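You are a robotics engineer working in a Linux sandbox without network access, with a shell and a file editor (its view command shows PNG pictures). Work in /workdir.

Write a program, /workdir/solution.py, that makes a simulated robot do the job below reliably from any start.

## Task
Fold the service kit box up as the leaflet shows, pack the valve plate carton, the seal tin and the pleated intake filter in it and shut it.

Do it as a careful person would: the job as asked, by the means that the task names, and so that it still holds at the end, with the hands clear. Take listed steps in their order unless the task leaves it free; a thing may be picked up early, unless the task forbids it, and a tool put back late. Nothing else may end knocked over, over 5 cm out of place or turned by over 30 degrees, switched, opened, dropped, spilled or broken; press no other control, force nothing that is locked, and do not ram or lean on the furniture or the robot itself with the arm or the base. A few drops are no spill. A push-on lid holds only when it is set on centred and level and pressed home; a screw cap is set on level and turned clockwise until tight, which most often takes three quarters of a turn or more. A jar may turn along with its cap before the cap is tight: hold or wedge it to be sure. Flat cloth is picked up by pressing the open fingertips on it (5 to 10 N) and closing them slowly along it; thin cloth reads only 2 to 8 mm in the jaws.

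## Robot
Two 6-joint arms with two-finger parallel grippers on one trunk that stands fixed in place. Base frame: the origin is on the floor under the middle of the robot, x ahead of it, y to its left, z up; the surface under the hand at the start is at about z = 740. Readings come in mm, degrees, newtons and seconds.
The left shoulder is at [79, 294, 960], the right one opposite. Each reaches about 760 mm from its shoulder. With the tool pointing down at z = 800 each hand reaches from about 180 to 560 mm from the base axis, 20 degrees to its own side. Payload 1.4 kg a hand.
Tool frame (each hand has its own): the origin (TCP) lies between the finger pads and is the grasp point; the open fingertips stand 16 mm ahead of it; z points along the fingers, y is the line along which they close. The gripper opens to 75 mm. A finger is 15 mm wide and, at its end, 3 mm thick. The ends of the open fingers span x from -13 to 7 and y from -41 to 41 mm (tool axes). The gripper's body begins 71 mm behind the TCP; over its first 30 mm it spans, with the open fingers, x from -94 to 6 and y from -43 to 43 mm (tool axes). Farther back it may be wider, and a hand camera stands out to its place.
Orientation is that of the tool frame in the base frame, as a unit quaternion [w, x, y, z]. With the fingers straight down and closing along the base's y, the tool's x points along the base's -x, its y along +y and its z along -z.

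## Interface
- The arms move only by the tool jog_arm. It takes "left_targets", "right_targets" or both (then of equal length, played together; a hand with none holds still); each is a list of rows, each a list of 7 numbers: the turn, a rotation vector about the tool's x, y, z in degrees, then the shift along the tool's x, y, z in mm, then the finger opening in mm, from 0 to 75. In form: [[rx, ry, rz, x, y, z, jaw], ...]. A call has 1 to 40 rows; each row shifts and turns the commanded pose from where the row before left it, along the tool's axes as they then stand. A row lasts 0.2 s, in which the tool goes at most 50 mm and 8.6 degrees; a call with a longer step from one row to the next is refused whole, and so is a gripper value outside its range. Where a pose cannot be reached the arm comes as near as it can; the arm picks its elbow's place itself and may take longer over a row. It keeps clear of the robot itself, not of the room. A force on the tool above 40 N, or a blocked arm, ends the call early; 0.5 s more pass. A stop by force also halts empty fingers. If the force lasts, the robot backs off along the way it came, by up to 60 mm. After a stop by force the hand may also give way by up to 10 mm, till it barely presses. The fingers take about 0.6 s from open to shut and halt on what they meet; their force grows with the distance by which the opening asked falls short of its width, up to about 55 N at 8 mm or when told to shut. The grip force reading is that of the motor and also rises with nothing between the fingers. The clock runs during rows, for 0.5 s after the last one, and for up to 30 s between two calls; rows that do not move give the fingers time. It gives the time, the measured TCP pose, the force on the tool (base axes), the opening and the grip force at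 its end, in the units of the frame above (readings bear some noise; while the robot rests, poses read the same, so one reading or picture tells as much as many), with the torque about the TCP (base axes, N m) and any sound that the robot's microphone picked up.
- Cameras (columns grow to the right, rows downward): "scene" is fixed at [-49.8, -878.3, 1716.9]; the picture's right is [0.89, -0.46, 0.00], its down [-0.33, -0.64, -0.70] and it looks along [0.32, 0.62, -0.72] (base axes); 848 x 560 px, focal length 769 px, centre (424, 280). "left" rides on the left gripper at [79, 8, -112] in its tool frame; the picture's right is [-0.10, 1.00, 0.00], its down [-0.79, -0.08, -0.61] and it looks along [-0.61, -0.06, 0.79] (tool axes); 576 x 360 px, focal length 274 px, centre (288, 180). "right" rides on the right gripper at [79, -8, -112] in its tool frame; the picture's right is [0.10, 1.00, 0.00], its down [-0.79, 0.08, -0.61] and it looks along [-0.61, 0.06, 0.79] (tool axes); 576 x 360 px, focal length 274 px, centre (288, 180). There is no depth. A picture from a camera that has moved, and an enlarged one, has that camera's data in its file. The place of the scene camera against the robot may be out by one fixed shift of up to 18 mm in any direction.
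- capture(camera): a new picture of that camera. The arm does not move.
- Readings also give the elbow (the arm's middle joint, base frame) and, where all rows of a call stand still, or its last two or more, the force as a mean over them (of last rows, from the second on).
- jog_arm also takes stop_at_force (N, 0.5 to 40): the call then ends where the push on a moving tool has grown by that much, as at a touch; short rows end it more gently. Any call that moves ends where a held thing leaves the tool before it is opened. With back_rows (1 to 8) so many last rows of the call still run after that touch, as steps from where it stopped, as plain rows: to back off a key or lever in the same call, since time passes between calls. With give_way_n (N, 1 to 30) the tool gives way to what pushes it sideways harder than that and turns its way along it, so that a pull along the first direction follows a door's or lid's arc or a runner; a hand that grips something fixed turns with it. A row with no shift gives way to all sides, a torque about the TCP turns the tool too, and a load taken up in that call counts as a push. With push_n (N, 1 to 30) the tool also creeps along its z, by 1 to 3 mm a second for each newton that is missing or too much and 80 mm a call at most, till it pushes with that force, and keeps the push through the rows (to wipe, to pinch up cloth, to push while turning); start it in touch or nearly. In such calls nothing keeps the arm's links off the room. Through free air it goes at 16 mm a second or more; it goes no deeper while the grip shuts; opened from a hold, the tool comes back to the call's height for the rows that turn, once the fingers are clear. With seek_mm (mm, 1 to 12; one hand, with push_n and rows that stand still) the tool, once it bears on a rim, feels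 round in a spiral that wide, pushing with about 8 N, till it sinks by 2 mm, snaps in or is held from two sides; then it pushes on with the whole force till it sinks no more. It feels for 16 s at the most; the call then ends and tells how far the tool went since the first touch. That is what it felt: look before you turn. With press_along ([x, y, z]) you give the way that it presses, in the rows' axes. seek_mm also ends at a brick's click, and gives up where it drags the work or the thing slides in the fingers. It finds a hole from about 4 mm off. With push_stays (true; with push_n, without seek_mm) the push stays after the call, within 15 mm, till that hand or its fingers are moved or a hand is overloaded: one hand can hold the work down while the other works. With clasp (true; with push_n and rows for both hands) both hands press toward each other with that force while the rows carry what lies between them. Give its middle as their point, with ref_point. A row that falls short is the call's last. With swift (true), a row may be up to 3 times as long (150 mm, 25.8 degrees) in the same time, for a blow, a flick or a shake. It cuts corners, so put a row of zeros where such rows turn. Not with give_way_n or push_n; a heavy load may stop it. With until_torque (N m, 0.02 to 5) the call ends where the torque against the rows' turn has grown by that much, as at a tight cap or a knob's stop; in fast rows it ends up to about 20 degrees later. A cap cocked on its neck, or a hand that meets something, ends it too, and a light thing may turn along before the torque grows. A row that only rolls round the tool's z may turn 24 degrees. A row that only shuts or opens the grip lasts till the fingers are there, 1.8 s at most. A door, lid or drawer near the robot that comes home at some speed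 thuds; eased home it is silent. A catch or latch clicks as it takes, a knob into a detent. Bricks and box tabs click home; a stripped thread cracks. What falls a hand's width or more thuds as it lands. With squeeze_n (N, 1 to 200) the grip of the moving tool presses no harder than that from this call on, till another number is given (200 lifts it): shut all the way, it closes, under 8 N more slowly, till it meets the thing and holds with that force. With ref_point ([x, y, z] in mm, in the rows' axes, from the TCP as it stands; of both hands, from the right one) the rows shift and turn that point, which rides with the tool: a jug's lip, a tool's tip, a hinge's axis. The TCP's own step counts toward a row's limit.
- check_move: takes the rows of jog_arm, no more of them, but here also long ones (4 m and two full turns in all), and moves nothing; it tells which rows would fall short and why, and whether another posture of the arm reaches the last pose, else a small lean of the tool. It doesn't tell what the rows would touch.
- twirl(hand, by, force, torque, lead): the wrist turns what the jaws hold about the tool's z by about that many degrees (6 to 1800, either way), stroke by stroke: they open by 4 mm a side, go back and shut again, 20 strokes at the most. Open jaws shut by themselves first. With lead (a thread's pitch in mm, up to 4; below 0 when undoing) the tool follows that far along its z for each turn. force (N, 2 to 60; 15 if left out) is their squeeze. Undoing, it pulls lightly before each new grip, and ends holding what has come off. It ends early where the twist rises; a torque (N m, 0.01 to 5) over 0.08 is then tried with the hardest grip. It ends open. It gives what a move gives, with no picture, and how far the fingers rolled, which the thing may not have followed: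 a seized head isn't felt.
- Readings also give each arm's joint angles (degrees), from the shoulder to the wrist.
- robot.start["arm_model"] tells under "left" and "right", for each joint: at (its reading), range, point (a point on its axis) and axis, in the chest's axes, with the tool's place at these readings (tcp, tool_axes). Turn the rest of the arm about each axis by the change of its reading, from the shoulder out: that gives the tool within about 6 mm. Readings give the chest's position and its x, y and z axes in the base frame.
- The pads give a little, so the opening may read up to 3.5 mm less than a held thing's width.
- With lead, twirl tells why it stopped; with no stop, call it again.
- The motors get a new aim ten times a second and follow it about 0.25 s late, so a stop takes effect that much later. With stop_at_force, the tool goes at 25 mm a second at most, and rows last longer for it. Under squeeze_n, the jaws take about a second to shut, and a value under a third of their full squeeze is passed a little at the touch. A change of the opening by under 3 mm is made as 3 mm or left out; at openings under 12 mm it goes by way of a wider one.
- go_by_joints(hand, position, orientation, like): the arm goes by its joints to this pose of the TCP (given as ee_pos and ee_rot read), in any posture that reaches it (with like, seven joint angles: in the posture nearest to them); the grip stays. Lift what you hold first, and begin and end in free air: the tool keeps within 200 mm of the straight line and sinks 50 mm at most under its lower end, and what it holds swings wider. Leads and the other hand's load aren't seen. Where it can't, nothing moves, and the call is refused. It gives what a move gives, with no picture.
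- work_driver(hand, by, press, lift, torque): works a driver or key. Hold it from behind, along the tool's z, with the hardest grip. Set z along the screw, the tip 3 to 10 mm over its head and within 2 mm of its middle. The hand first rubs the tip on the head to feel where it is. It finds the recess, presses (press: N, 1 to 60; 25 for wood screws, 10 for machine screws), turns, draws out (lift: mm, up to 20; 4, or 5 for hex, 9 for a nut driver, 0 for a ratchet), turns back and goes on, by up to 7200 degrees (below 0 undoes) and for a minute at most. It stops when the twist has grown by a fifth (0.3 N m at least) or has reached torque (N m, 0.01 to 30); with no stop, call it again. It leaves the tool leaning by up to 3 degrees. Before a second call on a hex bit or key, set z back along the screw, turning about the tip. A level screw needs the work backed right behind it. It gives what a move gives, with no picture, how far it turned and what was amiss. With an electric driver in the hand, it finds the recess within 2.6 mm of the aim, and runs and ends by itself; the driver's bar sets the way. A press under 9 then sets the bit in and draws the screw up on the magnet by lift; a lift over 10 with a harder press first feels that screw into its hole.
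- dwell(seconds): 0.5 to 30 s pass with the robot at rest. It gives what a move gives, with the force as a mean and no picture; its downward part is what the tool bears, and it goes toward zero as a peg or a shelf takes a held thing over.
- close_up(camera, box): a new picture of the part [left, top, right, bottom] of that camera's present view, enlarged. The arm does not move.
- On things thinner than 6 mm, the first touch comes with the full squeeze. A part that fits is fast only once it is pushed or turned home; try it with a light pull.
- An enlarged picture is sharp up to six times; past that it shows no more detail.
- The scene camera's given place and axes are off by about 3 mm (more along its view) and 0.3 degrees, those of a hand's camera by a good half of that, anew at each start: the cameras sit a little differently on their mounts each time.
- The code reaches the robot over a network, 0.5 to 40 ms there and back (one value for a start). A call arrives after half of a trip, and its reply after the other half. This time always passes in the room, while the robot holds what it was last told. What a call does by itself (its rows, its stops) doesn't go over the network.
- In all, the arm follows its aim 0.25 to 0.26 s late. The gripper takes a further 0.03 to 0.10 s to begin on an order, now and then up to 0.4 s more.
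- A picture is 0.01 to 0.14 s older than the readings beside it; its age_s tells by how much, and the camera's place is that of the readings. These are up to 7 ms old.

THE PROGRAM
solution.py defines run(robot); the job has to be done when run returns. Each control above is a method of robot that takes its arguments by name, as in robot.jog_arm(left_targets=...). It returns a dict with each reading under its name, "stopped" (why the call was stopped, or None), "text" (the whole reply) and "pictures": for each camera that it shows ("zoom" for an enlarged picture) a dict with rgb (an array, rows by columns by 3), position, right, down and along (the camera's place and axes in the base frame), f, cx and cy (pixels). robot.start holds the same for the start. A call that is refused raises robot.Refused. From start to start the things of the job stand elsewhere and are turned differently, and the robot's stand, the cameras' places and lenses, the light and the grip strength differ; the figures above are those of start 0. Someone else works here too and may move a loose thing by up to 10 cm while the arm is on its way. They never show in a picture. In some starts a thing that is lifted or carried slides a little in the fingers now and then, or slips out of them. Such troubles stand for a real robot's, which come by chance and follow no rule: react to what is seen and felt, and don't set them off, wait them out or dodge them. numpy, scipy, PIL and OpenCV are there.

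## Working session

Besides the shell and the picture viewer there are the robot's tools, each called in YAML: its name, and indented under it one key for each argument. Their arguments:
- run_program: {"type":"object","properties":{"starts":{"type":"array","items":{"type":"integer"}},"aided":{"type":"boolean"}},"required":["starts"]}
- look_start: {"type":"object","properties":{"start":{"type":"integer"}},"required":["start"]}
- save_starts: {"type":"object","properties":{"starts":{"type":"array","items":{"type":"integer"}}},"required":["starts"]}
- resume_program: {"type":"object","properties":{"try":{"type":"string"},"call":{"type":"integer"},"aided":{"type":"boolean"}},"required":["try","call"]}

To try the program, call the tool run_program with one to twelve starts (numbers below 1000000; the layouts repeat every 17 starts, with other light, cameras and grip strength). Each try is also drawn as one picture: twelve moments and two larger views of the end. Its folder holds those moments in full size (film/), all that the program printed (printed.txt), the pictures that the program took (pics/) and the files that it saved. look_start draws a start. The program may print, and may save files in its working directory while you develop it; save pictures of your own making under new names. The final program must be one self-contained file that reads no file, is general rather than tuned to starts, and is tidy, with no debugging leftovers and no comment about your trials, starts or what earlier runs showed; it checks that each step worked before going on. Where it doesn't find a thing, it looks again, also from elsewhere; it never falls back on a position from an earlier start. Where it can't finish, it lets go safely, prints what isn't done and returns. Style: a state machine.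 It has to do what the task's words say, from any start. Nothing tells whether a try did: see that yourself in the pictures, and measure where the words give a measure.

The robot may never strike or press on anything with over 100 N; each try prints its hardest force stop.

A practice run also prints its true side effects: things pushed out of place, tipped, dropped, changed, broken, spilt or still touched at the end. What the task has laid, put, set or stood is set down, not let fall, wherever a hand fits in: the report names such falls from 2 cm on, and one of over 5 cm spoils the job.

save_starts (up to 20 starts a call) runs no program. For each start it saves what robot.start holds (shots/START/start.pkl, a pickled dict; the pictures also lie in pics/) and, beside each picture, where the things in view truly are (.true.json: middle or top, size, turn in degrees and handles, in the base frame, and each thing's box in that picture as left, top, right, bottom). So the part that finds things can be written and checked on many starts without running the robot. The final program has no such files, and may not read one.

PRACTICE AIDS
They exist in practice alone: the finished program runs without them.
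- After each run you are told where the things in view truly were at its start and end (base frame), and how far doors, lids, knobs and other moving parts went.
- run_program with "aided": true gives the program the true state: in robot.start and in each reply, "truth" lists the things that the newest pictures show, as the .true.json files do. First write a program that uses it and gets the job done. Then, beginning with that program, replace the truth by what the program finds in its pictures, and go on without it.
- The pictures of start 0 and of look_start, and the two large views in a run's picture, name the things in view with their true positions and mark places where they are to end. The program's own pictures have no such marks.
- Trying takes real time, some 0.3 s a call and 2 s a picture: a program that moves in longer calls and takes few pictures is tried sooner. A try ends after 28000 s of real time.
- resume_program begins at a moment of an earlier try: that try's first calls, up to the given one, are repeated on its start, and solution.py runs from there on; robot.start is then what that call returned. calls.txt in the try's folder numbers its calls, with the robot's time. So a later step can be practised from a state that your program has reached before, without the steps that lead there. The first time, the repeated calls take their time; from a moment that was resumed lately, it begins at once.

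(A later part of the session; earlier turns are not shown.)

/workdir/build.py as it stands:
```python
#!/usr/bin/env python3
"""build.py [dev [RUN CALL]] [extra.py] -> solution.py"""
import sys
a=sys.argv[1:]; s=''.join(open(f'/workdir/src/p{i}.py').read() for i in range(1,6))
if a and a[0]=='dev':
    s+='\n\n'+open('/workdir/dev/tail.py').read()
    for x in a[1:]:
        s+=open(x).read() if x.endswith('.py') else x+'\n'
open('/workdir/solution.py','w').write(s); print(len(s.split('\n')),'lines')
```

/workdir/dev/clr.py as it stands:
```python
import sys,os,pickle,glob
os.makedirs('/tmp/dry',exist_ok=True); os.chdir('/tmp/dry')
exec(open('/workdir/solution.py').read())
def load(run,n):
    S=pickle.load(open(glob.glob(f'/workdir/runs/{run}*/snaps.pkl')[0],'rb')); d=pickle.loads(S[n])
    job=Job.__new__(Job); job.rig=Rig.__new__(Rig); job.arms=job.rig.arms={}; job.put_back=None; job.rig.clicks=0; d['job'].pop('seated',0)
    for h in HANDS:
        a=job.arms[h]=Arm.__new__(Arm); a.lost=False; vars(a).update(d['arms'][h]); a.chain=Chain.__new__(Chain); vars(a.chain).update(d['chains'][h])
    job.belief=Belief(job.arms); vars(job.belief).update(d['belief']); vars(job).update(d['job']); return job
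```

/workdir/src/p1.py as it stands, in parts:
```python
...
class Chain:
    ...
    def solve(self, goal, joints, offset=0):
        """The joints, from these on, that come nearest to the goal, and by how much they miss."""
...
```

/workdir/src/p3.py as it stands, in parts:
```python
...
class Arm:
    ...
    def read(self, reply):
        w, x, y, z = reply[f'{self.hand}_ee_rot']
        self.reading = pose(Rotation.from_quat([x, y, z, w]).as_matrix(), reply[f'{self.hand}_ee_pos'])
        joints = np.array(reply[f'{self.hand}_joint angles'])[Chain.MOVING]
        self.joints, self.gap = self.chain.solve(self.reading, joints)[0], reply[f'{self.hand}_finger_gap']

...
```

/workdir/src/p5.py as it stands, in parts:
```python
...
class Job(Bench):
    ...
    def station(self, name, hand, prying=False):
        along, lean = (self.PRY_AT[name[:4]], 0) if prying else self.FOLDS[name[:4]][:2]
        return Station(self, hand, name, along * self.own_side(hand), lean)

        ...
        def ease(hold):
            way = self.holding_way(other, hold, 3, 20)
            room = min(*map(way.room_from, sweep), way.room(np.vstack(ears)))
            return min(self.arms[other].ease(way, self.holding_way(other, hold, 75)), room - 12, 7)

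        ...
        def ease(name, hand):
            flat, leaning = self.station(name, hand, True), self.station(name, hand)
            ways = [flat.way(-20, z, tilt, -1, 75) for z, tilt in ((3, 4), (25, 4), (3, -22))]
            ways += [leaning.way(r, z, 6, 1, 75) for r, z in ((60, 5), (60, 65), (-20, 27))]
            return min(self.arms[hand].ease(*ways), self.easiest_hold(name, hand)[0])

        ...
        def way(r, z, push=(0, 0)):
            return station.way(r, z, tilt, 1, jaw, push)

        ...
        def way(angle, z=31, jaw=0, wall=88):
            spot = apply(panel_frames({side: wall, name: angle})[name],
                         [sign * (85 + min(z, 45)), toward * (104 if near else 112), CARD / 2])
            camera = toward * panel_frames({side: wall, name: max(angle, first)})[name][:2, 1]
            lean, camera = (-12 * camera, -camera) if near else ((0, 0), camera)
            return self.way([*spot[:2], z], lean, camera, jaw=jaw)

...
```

View /tmp/m.png

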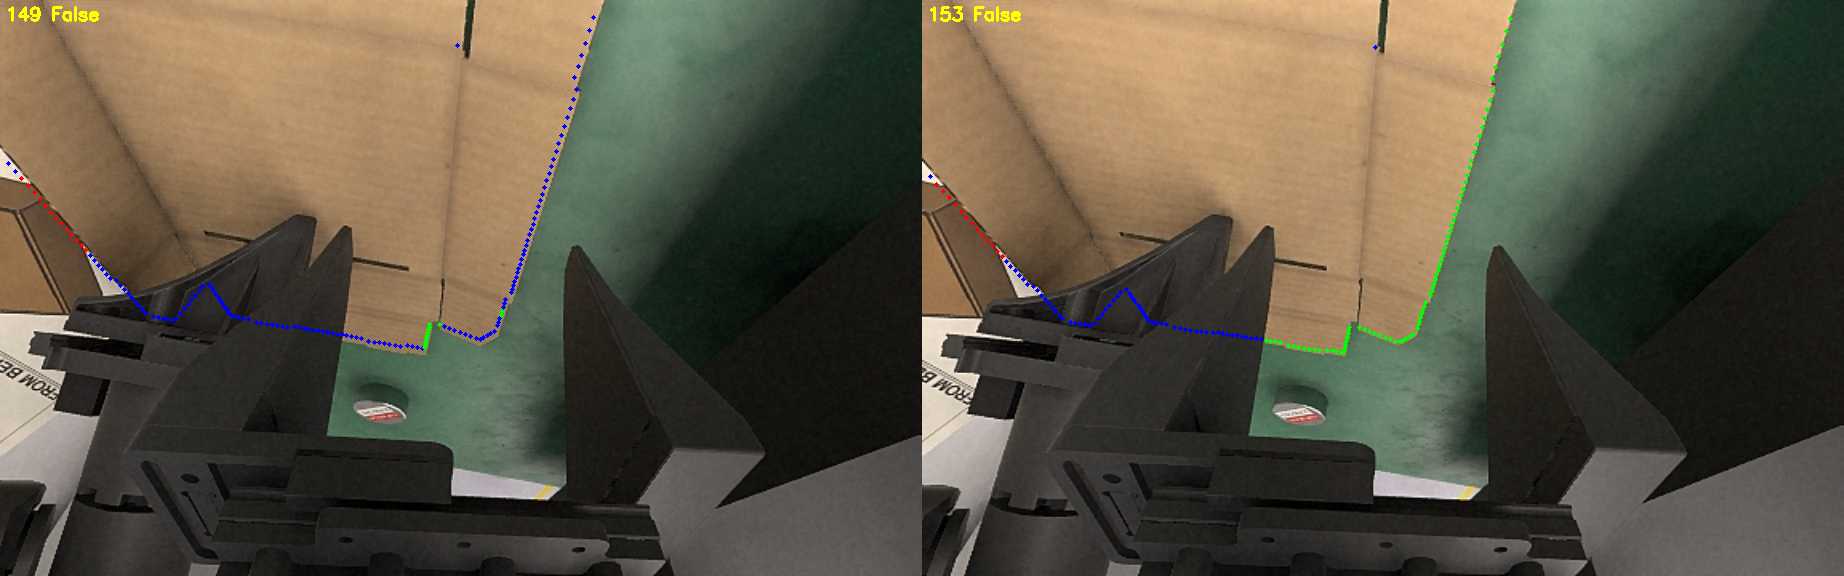

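```bash
cd /workdir && awk '/^== 319/,/^== 436/' runs/095_start10/log.txt | grep -v "survey\|park\|hold:" | cut -c1-150 | sed 's/; the commanded.*//'
```

```text
== 319 t=559 roll
 321 roll:1607 l[11,-173,70] e[3,-2,-1] g75 |
  look 323 r 119/0 box-1,0,-1 front=10(6) top=56(58) inner=26(28)
 328 roll:1607 l[5,-169,72] e[-4,2,1] g75 |
  look 329 l 195/0 box-1,-1,-1
 330 roll:1609 l[9,-139,6] e[1,0,2] g75 |
 332 roll:1612 l[8,-116,9] e[0,0,1] f[0,0,2] g75 | front=8
 333 roll:1613 l[8,-113,20] e[0,-1,1] f[0,2,4] g75 | front=21
 334 roll:1615 l[7,-108,28] e[-1,-4,1] f[0,2,3] g75 | front=33
 335 roll:1615 l[7,-104,32] e[-1,-8,-2] f[0,3,3] g75 | front=39
 336 roll:1615 l[8,-81,42] e[0,6,5] f[0,5,2] g75 | front=73 side+=79 side-=78 fe+=86 fe-=87
 337 roll:1616 l[8,-76,43] e[0,4,5] f[0,5,2] g75 | front=80 top=55 fe+=93 fe-=94
 338 roll:1616 l[8,-75,43] e[0,5,5] f[0,6,1] g75 |
 339 roll:1616 l[8,-74,43] e[0,6,5] f[0,6,-1] g75 | front=83 fe+=96 fe-=98
 340 roll:1618 l[8,-32,77] e[0,6,5] f[0,5,-1] g60 | top=51 fe+=91 fe-=92
 341 roll:1619 l[8,-32,54] e[0,4,-2] f[0,2,-4] g48 | top=59 inner=39 side+=84 side-=84 fe+=93 fe-=95
 342 roll:1621 l[8,-38,31] e[0,-1,-9] f[0,0,-6] g41 | front=86 top=83 inner=48 side+=90 side-=90 fe+=89 fe-=89
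 343 roll:1624 l[8,-42,14] e[0,2,-13] f[0,0,-8] g35 | front=88 top=90 inner=60
 344 roll:1625 l[8,-61,3] e[0,0,-4] f[0,0,-9] g28 | top=92 inner=68
 345 pinch:1635 l[8,-61,5] e[0,2,-4] g28 |
 346 pinch:1637 grip l[7,-61,5] e[-1,2,-4] g23 | inner=71
 347 pinch:1638 grip l[8,-67,6] e[0,-4,-3] g9 | top=75 inner=105
 348 pinch:1639 l[7,-69,6] e[-1,0,-2] g9 |
 349 pinch:1641 grip l[8,-68,6] e[0,1,-2] g9 |
  TEXT 350 heard: click, click
 350 pinch:1642 grip l[8,-68,6] e[0,1,-2] g9 | top=82 inner=99
 351 pinch:1643 l[7,-69,3] e[-1,0,1] f[0,0,-12] g10 |
  TEXT 352 stopped in row 2 (left hand): the held thing left the tool
 352 pinch:1644 l[8,-68,5] e[0,0,0] g9 |
TROUBLE 352 stopped in row 2 (left hand): the held thing left the tool
 353 withdraw:1200 l[7,-72,6] e[-1,-3,1] g29 | inner=96
  look 363 l 333/0 box1,-3,-1 front=64(89) top=59(83) inner=35(96) side+=82(89) fe+=80(90) fe-=81(90)
  look 363 r 365/12 box13,6,-1 front=67(89) top=68(83) inner=35(96) side+=81(89) fe+=80(90) fe-=81(90)
  look 363 l 136/12 box9,4,-1 front=68(89) top=67(83) inner=35(96) side+=81(89) fe+=80(90) fe-=83(90)
  look 363 r 273/0 box9,3,-1 front=74(89) top=65(83) inner=35(96) side+=81(89) fe+=80(90) fe-=83(90)
== 363 t=622 roll
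 365 roll:1607 l[8,-171,72] e[0,1,0] g75 |
  look 367 r 170/4 box8,3,-1 front=75(89) top=64(83) inner=34(96) side+=82(89) fe+=80(90) fe-=83(90)
 373 roll:1607 l[6,-170,72] e[-1,1,0] g75 |
  look 374 l 123/4 box7,0,-1 front=76(89) top=63(83) inner=35(96) side+=82(89) fe+=80(90) fe-=83(90)
 375 roll:1609 l[5,-109,39] e[-3,-3,2] g75 |
 378 roll:1612 l[8,-76,41] e[0,5,3] f[0,2,0] g75 |
 379 roll:1613 l[8,-69,44] e[0,3,5] f[0,4,-0] g75 | front=90
 380 roll:1616 l[7,-70,43] e[-1,10,5] f[0,5,-2] g75 |
 381 roll:1616 l[7,-71,43] e[-1,9,5] f[0,4,-3] g75 |
 382 roll:1616 l[5,-74,41] e[-3,6,3] f[0,3,-4] g75 |
 383 roll:1618 l[8,-33,72] e[0,5,0] f[0,2,-1] g59 |
 384 roll:1619 l[11,-45,42] e[3,-9,-14] f[0,-1,-4] g50 |
 385 roll:1621 l[14,-50,23] e[6,-13,-17] f[0,0,-6] g43 |
 386 roll:1624 l[14,-53,6] e[6,-9,-21] f[0,0,-8] g33 |
 387 roll:1625 l[13,-70,5] e[5,-9,-2] f[0,0,-9] g29 |
 388 pinch:1635 l[12,-69,7] e[4,-6,-2] g29 |
 389 pinch:1637 grip l[10,-66,7] e[2,-3,-2] g9 | top=84
 390 pinch:1638 grip l[10,-66,7] e[2,-3,-2] g9 |
 391 pinch:1639 l[9,-68,7] e[1,1,-1] g9 |
 392 pinch:1641 grip l[10,-67,7] e[2,2,-1] g9 |
 393 pinch:1642 grip l[10,-68,7] e[2,1,-1] g9 |
 394 pinch:1643 l[9,-68,5] e[1,1,3] f[0,0,-12] g11 |
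 395 pinch:1644 l[9,-68,7] e[1,1,-1] g11 |
 396 pinch:1645 grip l[10,-68,7] e[2,1,-1] g36 |
 397 pinch:1646 l[5,-67,85] e[-3,2,-5] g36 |
== 397 t=669 seat
 399 seat:1657 l[-1,-66,81] e[-1,-1,1] g0 |
  look 400 l 186/0 box3,-1,-1
 401 seat:1658 l[-1,-66,60] e[-1,0,0] g0 |
 402 seat:1660 l[2,-66,49] e[2,0,-3] f[0,0,-22] g0 | top=90 inner=89
 403 seat:1661 l[-2,-64,83] e[-2,1,-2] g0 |
 404 seat:1663 l[8,-61,77] e[0,2,2] g40 |
  look 405 l 112/0 box3,0,-1
 406 seat:1664 l[10,-62,11] e[2,1,2] g40 |
 407 pinch:1635 l[10,-62,10] e[2,1,1] g27 |
 408 pinch:1637 grip l[10,-63,9] e[2,0,0] g9 |
 409 pinch:1638 grip l[10,-64,9] e[2,-1,0] g9 |
 410 pinch:1639 l[10,-65,10] e[2,4,2] g9 |
 411 pinch:1641 grip l[10,-65,9] e[2,4,1] g9 |
 412 pinch:1642 grip l[10,-65,9] e[2,4,1] g9 |
 413 pinch:1643 l[11,-67,1] e[3,2,-1] f[0,0,-12] g9 |
 414 pinch:1644 l[13,-69,4] e[5,0,-4] g9 | box=387,-31,743,177
 415 pinch:1645 grip l[14,-69,4] e[6,0,-4] g36 |
 416 pinch:1646 l[8,-67,87] e[0,2,-3] g36 |
== 416 t=705 seat
 417 seat:1657 l[0,-66,80] e[0,0,0] g0 |
  look 418 l 200/0 box4,-2,-1
 419 seat:1658 l[1,-66,59] e[1,-1,-1] g0 |
 422 seat:1660 l[4,-67,49] e[4,-1,-3] f[0,0,-22] g0 |
 423 seat:1661 l[-2,-64,84] e[-2,1,-1] g0 |
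 424 seat:1663 l[10,-63,75] e[2,0,-0] g40 |
  look 425 l 120/0 box4,-1,-1
 426 seat:1664 l[10,-62,10] e[2,1,1] g40 |
 427 pinch:1635 l[9,-62,9] e[1,1,0] g27 |
 428 pinch:1637 grip l[9,-63,9] e[1,0,-0] g9 | box=387,-36,744,177
 429 pinch:1638 grip l[9,-63,9] e[1,0,-0] g9 |
 430 pinch:1639 l[9,-64,10] e[1,5,2] g9 |
 431 pinch:1641 grip l[10,-64,9] e[2,5,1] g9 |
 432 pinch:1642 grip l[10,-64,9] e[2,5,1] g9 |
 433 pinch:1643 l[10,-66,1] e[2,3,-1] f[0,0,-12] g10 |
 434 pinch:1644 l[12,-67,4] e[4,2,-4] g10 | box=385,-33,743,176
 435 pinch:1645 grip l[12,-66,3] e[4,3,-5] g36 |
 436 pinch:1646 l[8,-65,87] e[0,4,-3] g36 |
== 436 t=738 seat
```

```bash
cd /workdir && for f in runs/09[2-5]*/log.txt; do echo $f; grep -A1 "heard" $f | grep -v "^--" | cut -c1-120; done; awk '/^== 227/,/^== 370/' runs/095_start9/log.txt | grep -v "survey\|park\|hold:" | cut -c1-140 | sed 's/; the commanded.*//'
```

```text
runs/092_start11/log.txt
runs/093_start11/log.txt
  TEXT 295 heard: click, click
 295 pinch:1600 grip r[-7,-67,6] e[1,2,-2] g9 | top=81 inner=100
runs/094_start0/log.txt
runs/094_start10/log.txt
runs/094_start16/log.txt
runs/094_start2/log.txt
runs/094_start4/log.txt
runs/094_start9/log.txt
runs/095_start0/log.txt
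  TEXT 289 heard: click, click
 289 pinch:1642 grip l[8,-69,5] e[0,0,-3] g9 | top=82 inner=99
runs/095_start10/log.txt
  TEXT 350 heard: click, click
 350 pinch:1642 grip l[8,-68,6] e[0,1,-2] g9 | top=82 inner=99
runs/095_start2/log.txt
  TEXT 332 heard: click, click
 332 pinch:1642 grip l[6,-66,6] e[-2,3,-2] g9 | top=81 inner=99
runs/095_start4/log.txt
  TEXT 249 heard: click, click
 249 pinch:1643 l[8,-68,3] e[0,2,1] f[0,0,-12] g10 |
runs/095_start9/log.txt
  TEXT 369 heard: click, click
 369 seat:1660 l[2,-66,50] e[2,0,-2] f[0,0,-22] g0 | top=90 inner=89
== 227 t=404 hook
 229 hook:1572 l[8,-121,16] e[5,-1,-2] g44 |
  look 231 r 143/0 box9,-3,-0 front=15(13) top=58(62)
 235 hook:1572 l[3,-121,17] e[0,0,-1] g44 |
  look 236 l 211/3 box9,-4,-0
 237 hook:1575 l[3,-122,20] e[0,-2,-0] g44 |
 238 hook:1576 grip l[2,-119,20] e[-1,1,-0] g2 |
 239 hook:1577 grip l[2,-119,20] e[-1,1,-0] g2 |
 240 hook:1579 l[2,-125,11] e[-1,-5,1] f[0,-8,-1] g2 | front=1 top=78 inner=8
 241 hook:1580 r[-1,153,2] e[-2,3,-1] f[0,7,-23] g0 |
  TEXT 242 stopped in row 5 (left hand): the arm was blocked
 242 hook:1582 l[1,-120,11] e[0,0,0] g2 | top=90
TROUBLE 242 stopped in row 5 (left hand): the arm was blocked
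 243 withdraw:1200 l[1,-123,11] e[0,-3,0] g22 | front=10 top=73 inner=2
 246 withdraw:1200 r[-2,141,7] e[-3,-9,4] g20 |
  look 254 l 296/11 box9,-2,-0 front=13(12) top=60(62) inner=2(1)
  look 254 r 338/0 box9,-4,-0
  look 254 l 242/5 box9,-3,-0
  look 254 r 175/0 box9,-4,-0
== 254 t=446 hook
 256 hook:1572 l[3,-124,18] e[0,-4,-0] g44 |
  look 258 r 143/0 box9,-3,-0
 262 hook:1572 l[1,-122,21] e[-2,-2,2] g44 |
  look 263 l 210/2 box9,-4,-0
 264 hook:1575 l[4,-124,20] e[1,-3,0] g44 |
 265 hook:1576 grip l[3,-121,20] e[0,0,1] g2 |
 266 hook:1577 grip l[3,-121,20] e[0,0,1] g2 |
 267 hook:1579 l[2,-125,11] e[-1,-5,1] f[0,-8,-1] g2 | front=1 top=79 inner=8
 268 hook:1580 r[-1,155,1] e[0,5,-2] f[0,7,-23] g0 |
 269 hook:1582 l[2,-126,12] e[-1,-6,2] f[0,-12,-1] g2 | top=87 inner=12
 270 hook:1582 l[1,-125,14] e[-2,-5,4] f[0,-13,-2] g2 | top=95
 271 hook:1582 l[1,-124,15] e[-2,-4,5] f[0,-14,-2] g2 | top=102 inner=15
 272 hook:1582 l[1,-123,15] e[-2,-3,5] f[0,-16,-2] g2 | top=105 inner=19
 273 hook:1582 l[1,-123,16] e[-2,-3,6] f[0,-17,-2] g2 | inner=24
 274 hook:1582 l[1,-126,17] e[-2,-6,7] f[0,-19,-2] g2 | top=87 inner=49
 275 hook:1583 wait | top=71 inner=65
 276 hook:1585 l[1,-123,15] e[-2,-1,0] g2 | front=4 top=56 inner=31
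 277 hook:1586 grip l[2,-122,15] e[-1,0,0] g44 | front=6
 278 hook:1587 l[3,-124,15] e[0,-2,0] g44 |
== 278 t=485 roll
 280 roll:1607 l[7,-174,73] e[-1,-2,2] g75 |
  look 282 r 133/0 box8,-4,-0 front=7(6) top=56(56) inner=28(31)
 288 roll:1607 l[5,-172,74] e[-3,0,3] g75 |
  look 289 l 241/0 box7,-3,-0
 290 roll:1609 l[4,-140,7] e[-4,-1,3] g75 |
 293 roll:1612 l[6,-116,8] e[-3,0,1] f[0,0,2] g75 |
 294 roll:1613 l[5,-112,19] e[-3,0,1] f[0,2,4] g75 | front=21
 295 roll:1615 l[5,-109,27] e[-3,-3,0] f[0,2,4] g75 | front=31
 296 roll:1615 l[6,-103,33] e[-2,-6,1] f[1,3,4] g75 | front=41
 297 roll:1615 l[7,-85,41] e[-1,3,5] f[1,4,3] g75 | front=66 side+=79 side-=78 fe+=84 fe-=83
 298 roll:1616 l[7,-76,44] e[-1,4,6] f[1,5,3] g75 | front=80 top=53 fe+=93 fe-=94
 299 roll:1616 l[7,-74,44] e[-1,6,6] f[1,5,1] g75 | front=82 fe+=96 fe-=96
 300 roll:1616 l[7,-74,44] e[-1,6,6] f[1,5,0] g75 |
 301 roll:1618 l[8,-36,73] e[0,2,1] f[0,4,-1] g58 | front=74 fe+=86 fe-=86
 302 roll:1619 l[7,-34,60] e[-1,2,4] f[0,1,-4] g54 | inner=43 fe+=94 fe-=94
 303 roll:1621 l[8,-44,33] e[0,-7,-7] f[0,0,-6] g51 | front=60 top=62 inner=46 side+=84 side-=84 fe+=85 fe-=85
 304 roll:1624 l[10,-53,17] e[2,-9,-10] f[0,0,-8] g48 | inner=52 side+=86 side-=86
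 305 roll:1625 l[10,-70,15] e[2,-9,8] f[0,0,-9] g48 |
 306 pinch:1635 l[10,-70,16] e[2,-7,7] g48 |
 307 pinch:1637 grip l[10,-71,16] e[2,-8,7] g46 | top=44 inner=72
 308 pinch:1638 grip l[10,-72,16] e[2,-9,7] g44 | top=27 inner=89
 309 pinch:1639 l[9,-73,16] e[1,-4,8] g44 |
TROUBLE 309 the double wall does not shut
 310 withdraw:1200 l[8,-73,12] e[0,-4,4] g64 | front=44 top=48 inner=47 side+=83 side-=82 fe+=80 fe-=79
  look 318 l 236/0 box9,-2,-0 front=42(42) top=60(48) inner=35(47)
  look 318 r 384/19 box8,-3,-0 top=58(48) inner=36(47)
  look 318 l 148/0 box8,-3,-0 top=58(48) inner=36(47)
  look 318 r 227/14 box9,-4,-1 top=57(48) inner=38(47)
  look 321 l 133/0 box8,-4,-1 top=55(48) inner=40(47)
  look 321 r 225/0 box8,-3,-1 top=55(48) inner=40(47)
  look 324 l 133/0 box8,-3,-1 top=54(48) inner=40(47)
  look 324 r 160/4 box8,-3,-1 inner=40(47)
  look 327 l FAILED 0/0 box8,-3,-1 inner=40(47)
  look 327 r FAILED 0/0 box8,-3,-1 inner=40(47)
  look 330 l 163/1 box9,-3,-1 inner=40(47)
  look 330 r 230/0 box9,-3,-1 top=54(48)
== 330 t=554 roll
 332 roll:1607 l[9,-172,73] e[1,-1,2] g75 |
  look 334 r 128/0 box8,-3,-1
 339 roll:1607 l[9,-170,75] e[1,1,4] g75 |
  look 340 l 143/0 box8,-4,-1
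 341 roll:1609 l[8,-128,28] e[0,-1,2] g75 |
 344 roll:1612 l[7,-101,32] e[-1,2,3] f[0,1,1] g75 | front=46
 345 roll:1613 l[8,-88,38] e[0,6,3] f[0,4,2] g75 | front=63 side+=80 side-=79 fe+=83 fe-=83
 346 roll:1615 l[8,-84,40] e[0,1,2] f[0,3,2] g75 | front=71 fe-=85
 347 roll:1616 l[8,-79,41] e[0,1,3] f[0,3,1] g75 | front=78 inner=42 fe+=90 fe-=92
 348 roll:1616 l[8,-78,41] e[0,2,3] f[0,4,1] g75 |
 349 roll:1616 l[8,-78,41] e[0,2,3] f[0,4,-0] g75 | fe+=92 fe-=94
 350 roll:1618 l[9,-37,71] e[1,1,-1] f[0,3,-1] g57 | front=74 fe+=86 fe-=86
 351 roll:1619 l[9,-35,59] e[1,1,3] f[0,0,-4] g48 | front=84 top=43 inner=50 fe+=96 fe-=97
 352 roll:1621 l[9,-38,37] e[1,-1,-3] f[0,0,-6] g41 | front=81 top=63 inner=65 side+=90 side-=90 fe+=89 fe-=89
 353 roll:1624 l[11,-47,11] e[3,-3,-16] f[0,0,-8] g34 | front=88 top=84 inner=73
 354 roll:1625 l[11,-61,4] e[3,0,-3] f[0,0,-9] g30 |
 355 pinch:1635 l[10,-61,5] e[2,2,-4] g27 |
 356 pinch:1637 grip l[10,-64,5] e[2,-1,-4] g18 | top=77 inner=92
 357 pinch:1638 grip l[11,-67,6] e[3,-4,-3] g9 | top=70 inner=110
 358 pinch:1639 l[9,-69,6] e[1,0,-2] g9 |
 359 pinch:1641 grip l[10,-69,6] e[2,0,-2] g9 |
 360 pinch:1642 grip l[10,-69,6] e[2,0,-2] g9 | top=78 inner=103
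 361 pinch:1643 l[10,-71,4] e[2,-2,2] f[0,0,-12] g10 |
 362 pinch:1644 l[10,-70,6] e[2,-1,-2] g10 | inner=101
 363 pinch:1645 grip l[10,-69,5] e[2,0,-3] g36 | top=80
 364 pinch:1646 l[6,-69,86] e[-2,0,-4] g36 | inner=99
== 364 t=604 seat
 366 seat:1657 l[1,-67,82] e[1,-1,2] g0 |
  look 367 l 183/0 box8,-5,-1 top=90(80) inner=90(99)
 368 seat:1658 l[0,-66,60] e[0,-1,0] g0 |
  TEXT 369 heard: click, click
 369 seat:1660 l[2,-66,50] e[2,0,-2] f[0,0,-22] g0 | top=90 inner=89
 370 seat:1661 l[-2,-64,83] e[-2,1,-2] g0 |
== 370 t=620 pry wing+ right
```

```bash
cd /workdir && awk '/^== 258/,/^== 399/' runs/095_start2/log.txt | grep -v "survey\|park\|hold:\|look.* [0-9]*/[0-9]* box[-0-9,]*$" | cut -c1-140 | sed 's/; the commanded.*//'
```

```text
== 258 t=461 roll
 260 roll:1607 l[8,-175,72] e[0,-3,1] g75 |
  look 262 r 133/0 box-6,-5,-0 front=8(7) top=55(54) inner=27(30)
 268 roll:1607 l[7,-172,73] e[-1,0,1] g75 |
 270 roll:1609 l[8,-137,7] e[0,2,3] g75 |
 272 roll:1612 l[2,-117,11] e[-6,-1,2] f[0,0,2] g75 | front=9
 273 roll:1613 l[2,-113,22] e[-6,-1,4] f[0,2,4] g75 | front=22
 274 roll:1615 l[2,-110,27] e[-6,-6,-0] f[0,3,3] g75 | front=28
 275 roll:1615 l[3,-105,33] e[-5,-9,-1] f[1,4,2] g75 | front=37
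 276 roll:1615 l[3,-86,48] e[-5,0,11] f[1,7,1] g75 | front=66 side+=78 side-=79 fe+=83 fe-=83
 277 roll:1616 l[6,-66,53] e[-2,14,15] f[1,8,-2] g75 | front=93 top=48 side+=80 fe+=108 fe-=107
 278 roll:1616 l[6,-66,52] e[-2,14,14] f[1,6,-5] g75 |
 279 roll:1616 l[6,-67,52] e[-2,13,14] f[0,5,-6] g75 |
 280 roll:1618 l[6,-27,89] e[-3,11,17] f[0,4,-1] g56 | fe+=105
 281 roll:1619 l[4,-28,75] e[-4,8,19] f[0,1,-4] g49 | front=89 side-=81 fe+=98 fe-=98
 282 roll:1621 l[5,-35,60] e[-3,2,20] f[0,0,-6] g42 | front=83 inner=42 fe+=88 fe-=88
 283 roll:1621 l[5,-36,59] e[-3,1,19] f[0,0,-9] g42 | top=50
 284 roll:1621 l[5,-36,59] e[-3,1,19] f[0,0,-12] g42 |
 285 roll:1621 l[5,-41,56] e[-3,-4,16] f[0,0,-15] g42 | front=76 top=58 side+=83 side-=83
 286 roll:1621 l[5,-42,55] e[-3,-5,15] f[0,0,-18] g42 | top=60
 287 roll:1624 l[5,-48,51] e[-3,-4,24] f[0,0,-8] g35 | top=66 inner=46 side+=87 side-=87
 288 roll:1625 l[5,-66,47] e[-3,-5,40] f[0,0,-9] g30 | top=68
TROUBLE 288 the inner wall does not go down
 289 withdraw:1200 l[9,-63,5] e[1,-2,-2] g50 | front=88 top=92 inner=60 side+=89 side-=89
  look 297 l 242/0 box-1,-4,-0 front=50(50) top=60(61) inner=35(33)
== 300 t=518 roll
 302 roll:1607 l[11,-173,69] e[3,-2,-2] g75 |
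 311 roll:1607 l[9,-174,68] e[3,-2,-3] g75 |
 313 roll:1609 l[9,-126,29] e[1,-4,-2] g75 |
 317 roll:1612 l[6,-95,36] e[-2,3,3] f[0,2,1] g75 |
 318 roll:1613 l[6,-80,43] e[-2,8,7] f[0,4,1] g75 | front=73 top=58 side+=81 side-=80 fe+=86 fe-=87
 319 roll:1616 l[6,-76,44] e[-2,4,6] f[0,3,0] g75 | front=78 fe-=92
 320 roll:1616 l[6,-75,44] e[-2,5,6] f[0,4,-1] g75 | front=80 top=55 fe+=89 fe-=95
 321 roll:1616 l[6,-74,42] e[-2,6,4] f[0,4,-3] g75 |
 322 roll:1618 l[6,-35,74] e[-2,3,2] f[0,3,-1] g60 | front=73 inner=31 fe+=86 fe-=86
 323 roll:1619 l[6,-32,59] e[-2,4,3] f[0,0,-4] g49 | front=82 top=52 inner=41 fe+=92 fe-=96
 324 roll:1621 l[7,-35,34] e[-1,2,-6] f[0,0,-6] g41 | front=85 top=78 inner=51 side+=90 side-=90 fe+=89 fe-=89
 325 roll:1624 l[8,-42,15] e[0,2,-12] f[0,0,-8] g34 | front=88 top=95 inner=57
 326 roll:1625 l[7,-57,4] e[-1,4,-3] f[0,0,-9] g29 | inner=60
 327 pinch:1635 l[7,-58,6] e[-1,5,-3] g29 |
 328 pinch:1637 grip l[7,-58,6] e[-1,5,-3] g25 | inner=66
 329 pinch:1638 grip l[8,-63,6] e[0,0,-3] g11 | top=70 inner=107
 330 pinch:1639 l[6,-66,6] e[-2,3,-2] g9 | top=73
 331 pinch:1641 grip l[6,-66,6] e[-2,3,-2] g9 |
  TEXT 332 heard: click, click
 332 pinch:1642 grip l[6,-66,6] e[-2,3,-2] g9 | top=81 inner=99
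 333 pinch:1643 l[7,-67,4] e[-1,2,2] f[0,0,-12] g9 |
 334 pinch:1644 l[7,-67,6] e[-1,2,-2] g9 |
 335 pinch:1645 grip l[7,-67,6] e[-1,2,-2] g36 |
 336 pinch:1646 l[2,-67,85] e[-6,2,-5] g36 |
== 336 t=566 pry wing+ right
 338 pry:1355 r[57,203,22] e[4,3,-3] g75 |
  look 339 r 130/0 box-5,-6,-1 top=90(81) inner=90(98)
 340 pry:1358 r[56,201,7] e[3,1,-2] g75 |
 342 pry:1360 r[52,200,6] e[-1,0,3] f[0,0,-5] g75 |
 343 pry:1361 r[53,199,6] e[0,-1,3] f[0,0,-12] g75 |
 344 pry:1362 r[52,199,4] e[-1,-1,1] f[-4,0,-20] g75 |
  TEXT 345 stopped in row 1 (right hand): the force on the tool passed its limit at 40 N 
 345 pry:1364 grip r[54,200,5] e[0,0,0] g67 |
TROUBLE 345 stopped in row 1 (right hand): the force on the tool passed its limit at 40 N (the readings are from after the stop); the comman
 346 withdraw:1200 r[57,201,5] e[3,1,-0] g74 |
  look 354 l 251/0 box-1,-5,-1 top=90(81) inner=90(98) wing+=1(0)
  look 354 r 349/0 box-2,-7,-1 top=90(81) inner=90(98) wing+=1(0)
  look 354 l 145/0 box-2,-6,-1 top=90(81) inner=90(98)
  look 354 r 208/0 box-2,-7,-1 top=90(81) inner=90(98)
  look 357 l 79/0 box-3,-7,-1 top=90(81) inner=90(98)
  look 357 r 219/0 box-4,-6,-1 top=90(81) inner=90(98)
== 357 t=595 pry wing+ right
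 360 pry:1355 r[56,202,24] e[3,2,-1] g75 |
  look 361 r 133/0 box-4,-6,-1 top=90(81) inner=90(98)
 362 pry:1358 r[54,199,8] e[0,-1,-1] g75 |
 363 pry:1360 r[54,198,6] e[1,-2,3] f[0,0,-5] g74 |
 364 pry:1361 r[55,198,5] e[2,-2,2] f[0,0,-12] g74 |
 365 pry:1362 r[54,199,4] e[1,-1,1] f[-4,0,-20] g74 |
 366 pry:1364 grip r[56,199,3] e[3,-1,0] f[-4,0,-20] g70 |
  TEXT 367 stopped in row 1 (right hand): the force on the tool passed its limit at 40 N 
 367 pry:1374 r[57,200,5] e[0,0,0] g66 |
TROUBLE 367 stopped in row 1 (right hand): the force on the tool passed its limit at 40 N (the readings are from after the stop); the comman
 368 withdraw:1200 r[61,200,5] e[4,0,-0] g74 |
  look 376 l 248/0 box-1,-5,-1 top=90(81) inner=90(98) wing+=1(1)
  look 376 r 353/0 box-3,-7,-1 top=90(81) inner=90(98) wing+=0(1)
  look 376 l 145/0 box-2,-6,-1 top=90(81) inner=90(98)
  look 376 r 213/0 box-2,-7,-1 top=90(81) inner=90(98)
  look 379 l 65/0 box-3,-7,-1 top=89(81) inner=90(98)
  look 379 r 220/0 box-4,-6,-1 top=89(81) inner=90(98)
== 379 t=630 pry wing+ right
 382 pry:1355 r[55,201,22] e[2,1,-2] g75 |
  look 383 r 129/1 box-4,-6,-1 top=89(81) inner=90(98)
 384 pry:1358 r[51,200,10] e[-2,0,1] g75 |
 386 pry:1360 r[55,199,6] e[2,-1,3] f[0,0,-5] g74 |
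 387 pry:1361 r[56,199,6] e[2,-1,2] f[0,0,-12] g74 |
 388 pry:1362 r[55,199,5] e[1,-1,2] f[-4,0,-20] g74 |
 389 pry:1364 grip r[57,199,3] e[4,-1,0] f[-4,0,-20] g61 |
 390 pry:1374 r[64,200,2] e[3,0,-1] f[-4,0,-25] g61 |
 391 pry:1374 r[63,201,3] e[2,1,-0] f[-4,0,-25] g61 | wing+=5
 392 pry:1374 r[63,200,3] e[2,0,-0] f[-4,0,-25] g61 | wing+=11
 393 pry:1374 r[63,201,3] e[2,1,-0] f[-4,0,-25] g60 | wing+=16
 394 pry:1374 r[62,201,3] e[1,1,0] f[-4,0,-25] g60 | wing+=21
 395 pry:1374 r[62,201,3] e[1,1,-0] f[-4,0,-25] g59 | wing+=26
 396 pry:1374 r[62,200,3] e[0,0,-0] f[-4,0,-25] g58 | wing+=32
 397 pry:1374 r[62,201,3] e[0,1,0] f[-4,0,-25] g58 | wing+=37
 398 pry:1376 wait |
 399 pry:1379 r[56,198,25] e[-1,-2,-0] g75 | wing+=15
== 399 t=663 pry wing- right
```

```bash
cd /workdir && awk '/^== 438/,/^== 539/' runs/095_start2/log.txt | grep -v "survey\|park\|hold:" | cut -c1-120 | sed 's/top=.*inner=[0-9()]*//' | awk 'NR<=62'
```

```text
== 438 t=716 fold wing+ right
 439 fold:1390 r[131,214,68] e[4,2,-0] g36 |
  look 441 l 95/0 box-5,-7,-1  flap=16(16)
 448 fold:1390 r[129,209,69] e[2,-1,1] g36 |
  look 449 r 221/0 box-5,-7,-1 inner=90(98)
 450 stroke:1417 r[149,215,5] e[20,3,-1] g36 | wing+=0
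 454 stroke:1420 r[146,215,7] e[25,3,0] f[-5,0,-1] g35 |
 455 stroke:1424 r[115,213,20] e[0,1,1] f[-6,0,2] g37 | wing+=21
 456 stroke:1424 r[63,205,45] e[-43,-7,16] f[-6,0,1] g36 | wing+=10
 457 stroke:1435 wait |
 458 stroke:1438 r[101,213,71] e[-6,1,1] g36 |
  look 459 r 237/0 box-5,-6,-0 inner=90(98) wing+=12(10)
 460 stroke:1417 r[146,216,5] e[17,4,-2] g36 | wing+=0
 464 stroke:1420 r[143,216,7] e[22,4,0] f[-5,0,-1] g35 |
 465 stroke:1424 r[116,212,20] e[0,0,0] f[-6,0,3] g37 | wing+=20
 466 stroke:1424 r[114,213,25] e[4,1,-2] f[-6,0,2] g37 | wing+=28
 467 stroke:1424 r[43,201,53] e[-61,-11,22] f[-6,0,1] g36 | wing+=10
 468 stroke:1435 wait |
 469 stroke:1438 r[92,211,75] e[-8,-1,5] g36 |
  look 470 r 189/0 box-5,-6,-0 inner=91(98) wing+=11(10)
== 470 t=766 fold wing+ right
 471 fold:1390 r[128,210,70] e[0,-2,2] g36 |
  look 472 r 238/0 box-5,-6,-0 inner=91(98)
 473 stroke:1417 r[147,215,6] e[17,3,-1] g36 lag[0,2,0,-4,1,-1] | wing+=0
 477 stroke:1420 r[143,214,7] e[21,2,1] f[-5,0,-0] g35 |
 478 stroke:1424 r[116,212,19] e[-1,0,-0] f[-6,0,3] g37 | wing+=22
 479 stroke:1424 r[113,212,26] e[3,0,-2] f[-6,0,2] g37 | wing+=32
 480 stroke:1424 r[110,212,30] e[6,0,-3] f[-6,0,1] g37 | wing+=40
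 481 stroke:1424 r[107,213,33] e[7,1,-2] f[-6,0,1] g37 | wing+=47
 482 stroke:1424 r[103,213,36] e[7,1,-1] f[-7,0,1] g37 | wing+=53
 483 stroke:1435 wait |
 484 stroke:1438 r[129,211,72] e[-1,-1,2] g36 | wing+=25
  look 485 r 227/0 box-4,-6,-0 inner=92(98) wing+=26(25)
 486 stroke:1417 r[145,215,5] e[18,3,-1] g36 lag[0,1,1,-5,1,-0] | wing+=0
 490 stroke:1420 r[142,215,7] e[24,3,0] f[-4,0,-2] g35 |
 491 stroke:1424 r[117,213,15] e[7,1,-3] f[-6,0,2] g37 | wing+=15
 492 stroke:1424 r[116,213,18] e[9,1,-3] f[-7,0,2] g37 | wing+=20
 493 stroke:1424 r[115,213,19] e[11,1,-4] f[-7,0,2] g37 | wing+=23
 494 stroke:1424 r[114,213,21] e[10,1,-2] f[-8,0,3] g37 | wing+=26
 495 stroke:1424 r[113,213,23] e[11,1,-1] f[-9,0,3] g37 | wing+=29
 496 stroke:1424 r[112,213,24] e[12,1,-1] f[-9,0,3] g37 |
 497 stroke:1424 r[112,213,24] e[12,1,-1] f[-9,0,3] g37 |
 498 stroke:1424 r[112,213,24] e[12,1,-1] f[-9,0,3] g37 |
 499 stroke:1424 r[112,213,24] e[12,1,-1] f[-9,0,3] g37 |
 500 stroke:1424 r[112,213,24] e[12,1,-1] f[-9,0,3] g37 |
 501 stroke:1424 r[112,213,24] e[12,1,-1] f[-9,0,3] g37 |
 502 stroke:1424 r[112,213,24] e[12,1,-1] f[-9,0,3] g37 |
 503 stroke:1424 r[112,213,24] e[12,1,-1] f[-9,0,3] g37 |
 504 stroke:1424 r[111,213,25] e[12,1,-0] f[-9,0,3] g37 | wing+=32
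 505 stroke:1435 wait |
 506 stroke:1438 r[127,211,71] e[-3,-1,1] g36 | wing+=16
  look 507 r 220/0 box-5,-6,-1 wing+=16(16)
== 507 t=811 fold wing+ right
 508 fold:1390 r[126,212,68] e[-1,0,0] g36 |
  look 509 r 225/0 box-5,-7,-1
 510 stroke:1417 r[145,218,5] e[16,6,-1] g36 lag[0,1,0,-4,0,-0] | wing+=0
 514 stroke:1420 r[120,214,9] e[0,2,2] f[-5,0,-1] g37 | wing+=8
 515 stroke:1424 r[116,214,19] e[1,2,0] f[-6,0,2] g37 | wing+=23
 516 stroke:1424 r[113,214,25] e[6,2,-2] f[-6,0,1] g37 | wing+=32
 517 stroke:1424 r[112,214,28] e[9,2,-2] f[-6,0,1] g37 | wing+=38
 518 stroke:1424 r[111,214,29] e[10,2,-2] f[-6,0,1] g37 |
 519 stroke:1424 r[109,214,31] e[10,2,-1] f[-7,0,2] g37 | wing+=44
```

```bash
cd /workdir && for s in 095_start0 095_start4 095_start9 095_start2; do echo $s; awk '/^== .*fold wing/{on=1;print} /^== .*(flap|tip)/{on=0} on&&/stroke:1417|stroke:1420|hold:1037/' runs/$s/log.txt | cut -c1-100; done; python build.py dev >/dev/null; cat > /tmp/q.py <<'EOF'
exec(open('/workdir/dev/clr.py').read())
np.set_printoptions(precision=1,suppress=True,linewidth=170)
for run,n in (('095_start2',438),('095_start0',349),('095_start9',429),('095_start4',318)):
    j=load(run,n); a=j.arms['right']; st=j.station('wing+','right'); print(run,j.belief.place,a.errors)
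    for r,z in ((52,62),(52,21),(48,5)):
        w=st.way(r,z,6,1,36); q,m=a.solve(w.tool); print('  ',q,round(m,1),round(a.ease(w),1),w.spot)
print(a.chain.low,a.chain.high)
EOF
python /tmp/q.py
```

```text
095_start0
== 349 t=590 fold wing+ right
 358 hold:1037 l[3,152,1] e[3,0,-2] f[0,5,-20] g0 |
 361 stroke:1417 r[140,216,5] e[11,4,-1] g36 | wing+=2
 364 stroke:1420 r[119,213,6] e[-2,1,-0] f[-5,0,-1] g36 | wing+=9
 373 stroke:1417 r[111,213,20] e[-3,1,0] g36 |
 375 stroke:1420 r[105,211,20] e[-1,-1,-0] f[-1,0,0] g36 |
== 384 t=641 fold wing- right
 387 stroke:1417 r[-131,210,7] e[-2,-2,1] g36 |
 389 stroke:1420 r[-119,210,4] e[2,-2,-3] f[5,0,-1] g36 |
 397 stroke:1417 r[-115,211,16] e[3,-1,-1] g36 |
 401 stroke:1420 r[-108,212,11] e[2,0,-6] f[1,0,0] g36 |
095_start4
== 318 t=557 fold wing+ right
 327 hold:1037 l[6,152,0] e[6,0,-3] f[0,5,-20] g0 |
 330 stroke:1417 r[138,214,5] e[9,2,-1] g36 | wing+=6
 333 stroke:1420 r[120,212,7] e[-1,0,0] f[-5,0,-1] g36 | wing+=12
 341 stroke:1417 r[121,212,15] e[2,0,-0] g36 |
 345 stroke:1420 r[111,212,15] e[0,0,-1] f[-1,0,0] g36 |
== 357 t=612 fold wing- right
 360 stroke:1417 r[-131,211,7] e[-2,-1,0] g36 |
 362 stroke:1420 r[-118,211,4] e[3,-1,-2] f[5,0,-1] g36 | wing-=10
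 370 stroke:1417 r[-117,210,15] e[1,-2,-1] g36 |
 374 stroke:1420 r[-109,213,10] e[2,1,-7] f[1,0,0] g36 |
095_start9
== 429 t=702 fold wing+ right
 438 hold:1037 l[3,150,2] e[3,-2,-1] f[0,5,-20] g0 |
 441 stroke:1417 r[141,215,5] e[12,3,-2] g36 | wing+=4
 444 stroke:1420 r[120,212,6] e[-1,0,-0] f[-5,0,-1] g36 | wing+=12
 452 stroke:1417 r[117,212,16] e[-1,0,-1] g36 |
 453 stroke:1420 r[110,211,16] e[0,-1,-0] f[-1,0,0] g36 |
== 462 t=751 fold wing- right
 465 stroke:1417 r[-132,210,8] e[-3,-2,2] g36 |
 467 stroke:1420 r[-117,211,4] e[4,-1,-3] f[5,0,-1] g36 | wing-=11
 475 stroke:1417 r[-117,209,16] e[1,-3,-0] g36 |
 478 stroke:1420 r[-107,212,9] e[3,0,-7] f[1,0,0] g36 |
095_start2
== 438 t=716 fold wing+ right
 447 hold:1037 l[4,153,2] e[4,1,-1] f[0,5,-20] g0 |
 450 stroke:1417 r[149,215,5] e[20,3,-1] g36 | wing+=0
 454 stroke:1420 r[146,215,7] e[25,3,0] f[-5,0,-1] g35 |
 460 stroke:1417 r[146,216,5] e[17,4,-2] g36 | wing+=0
 464 stroke:1420 r[143,216,7] e[22,4,0] f[-5,0,-1] g35 |
== 470 t=766 fold wing+ right
 473 stroke:1417 r[147,215,6] e[17,3,-1] g36 lag[0,2,0,-4,1,-1] | wing+=0
 477 stroke:1420 r[143,214,7] e[21,2,1] f[-5,0,-0] g35 |
 486 stroke:1417 r[145,215,5] e[18,3,-1] g36 lag[0,1,1,-5,1,-0] | wing+=0
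 490 stroke:1420 r[142,215,7] e[24,3,0] f[-4,0,-2] g35 |
== 507 t=811 fold wing+ right
 510 stroke:1417 r[145,218,5] e[16,6,-1] g36 lag[0,1,0,-4,0,-0] | wing+=0
 514 stroke:1420 r[120,214,9] e[0,2,2] f[-5,0,-1] g37 | wing+=8
 527 stroke:1417 r[119,213,17] e[2,1,-1] g36 |
 529 stroke:1420 r[108,211,17] e[0,-1,-1] f[-1,0,0] g36 |
== 539 t=852 fold wing- right
 542 stroke:1417 r[-129,213,7] e[0,1,0] g36 |
 543 stroke:1420 r[-118,211,5] e[3,-1,-1] f[5,0,-1] g37 | wing-=12
 552 stroke:1417 r[-125,210,16] e[-4,-2,2] g36 |
 556 stroke:1420 r[-110,212,6] e[3,0,-8] f[1,0,0] g36 |
095_start2 [ 385.6  -26.  -183. ] [-0.7 -0.5  0.1  2.4  0.7 -2.8]
   [ 12.2 -10.4 153.8  22.6  67.7 -71.6] 0.0 11.7 [ 240.7 -230.6  802. ]
   [ 12.2   0.2 158.4   7.3  67.7 -71.6] 0.0 -0.3 [ 240.7 -230.6  761. ]
   [ 11.9   6.1 158.7   1.2  67.6 -71.9] 0.0 1.7 [ 244.6 -230.8  745. ]
095_start0 [384.3 -23.7 175.9] [-1.2 -0.5  0.   1.  -0.4 -3.2]
   [ 14.6 -11.9 155.   23.1  69.5 -68.1] 0.0 10.9 [ 235.5 -225.7  802. ]
   [ 14.6  -0.9 159.7   7.5  69.5 -68.1] 0.0 -2.8 [ 235.5 -225.7  761. ]
   [ 14.2   5.2 160.1   1.2  69.4 -68.5] 0.0 -0.8 [ 239.5 -225.9  745. ]
095_start9 [393.9 -23.  177.1] [-0.4 -0.2 -0.5 -0.2  1.2  2.2]
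   [ 12.1  -8.2 152.5  24.6  67.2 -76.6] 0.0 11.9 [ 249.5 -228.1  802. ]
   [ 12.1   2.  156.9   9.9  67.2 -76.6] 0.0 1.8 [ 249.5 -228.1  761. ]
   [ 11.8   7.6 157.1   4.2  67.2 -76.9] 0.0 3.7 [ 253.5 -228.3  745. ]
095_start4 [ 391.3  -22.8 -181.1] [ 2.  -0.7 -0.  -2.4  1.9 -0. ]
   [  8.1  -6.5 150.9  27.9  65.9 -77.8] 0.0 14.1 [ 253.1 -232.1  802. ]
   [  8.1   3.5 155.2  13.6  65.9 -77.8] 0.0 2.9 [ 253.1 -232.1  761. ]
   [  7.9   9.  155.5   8.1  65.9 -78.1] 0.0 4.8 [ 257.1 -232.1  745. ]
[-148.  -88.    2.  -88.    2. -118.] [173. 118. 175.  88. 178. 118.]
```

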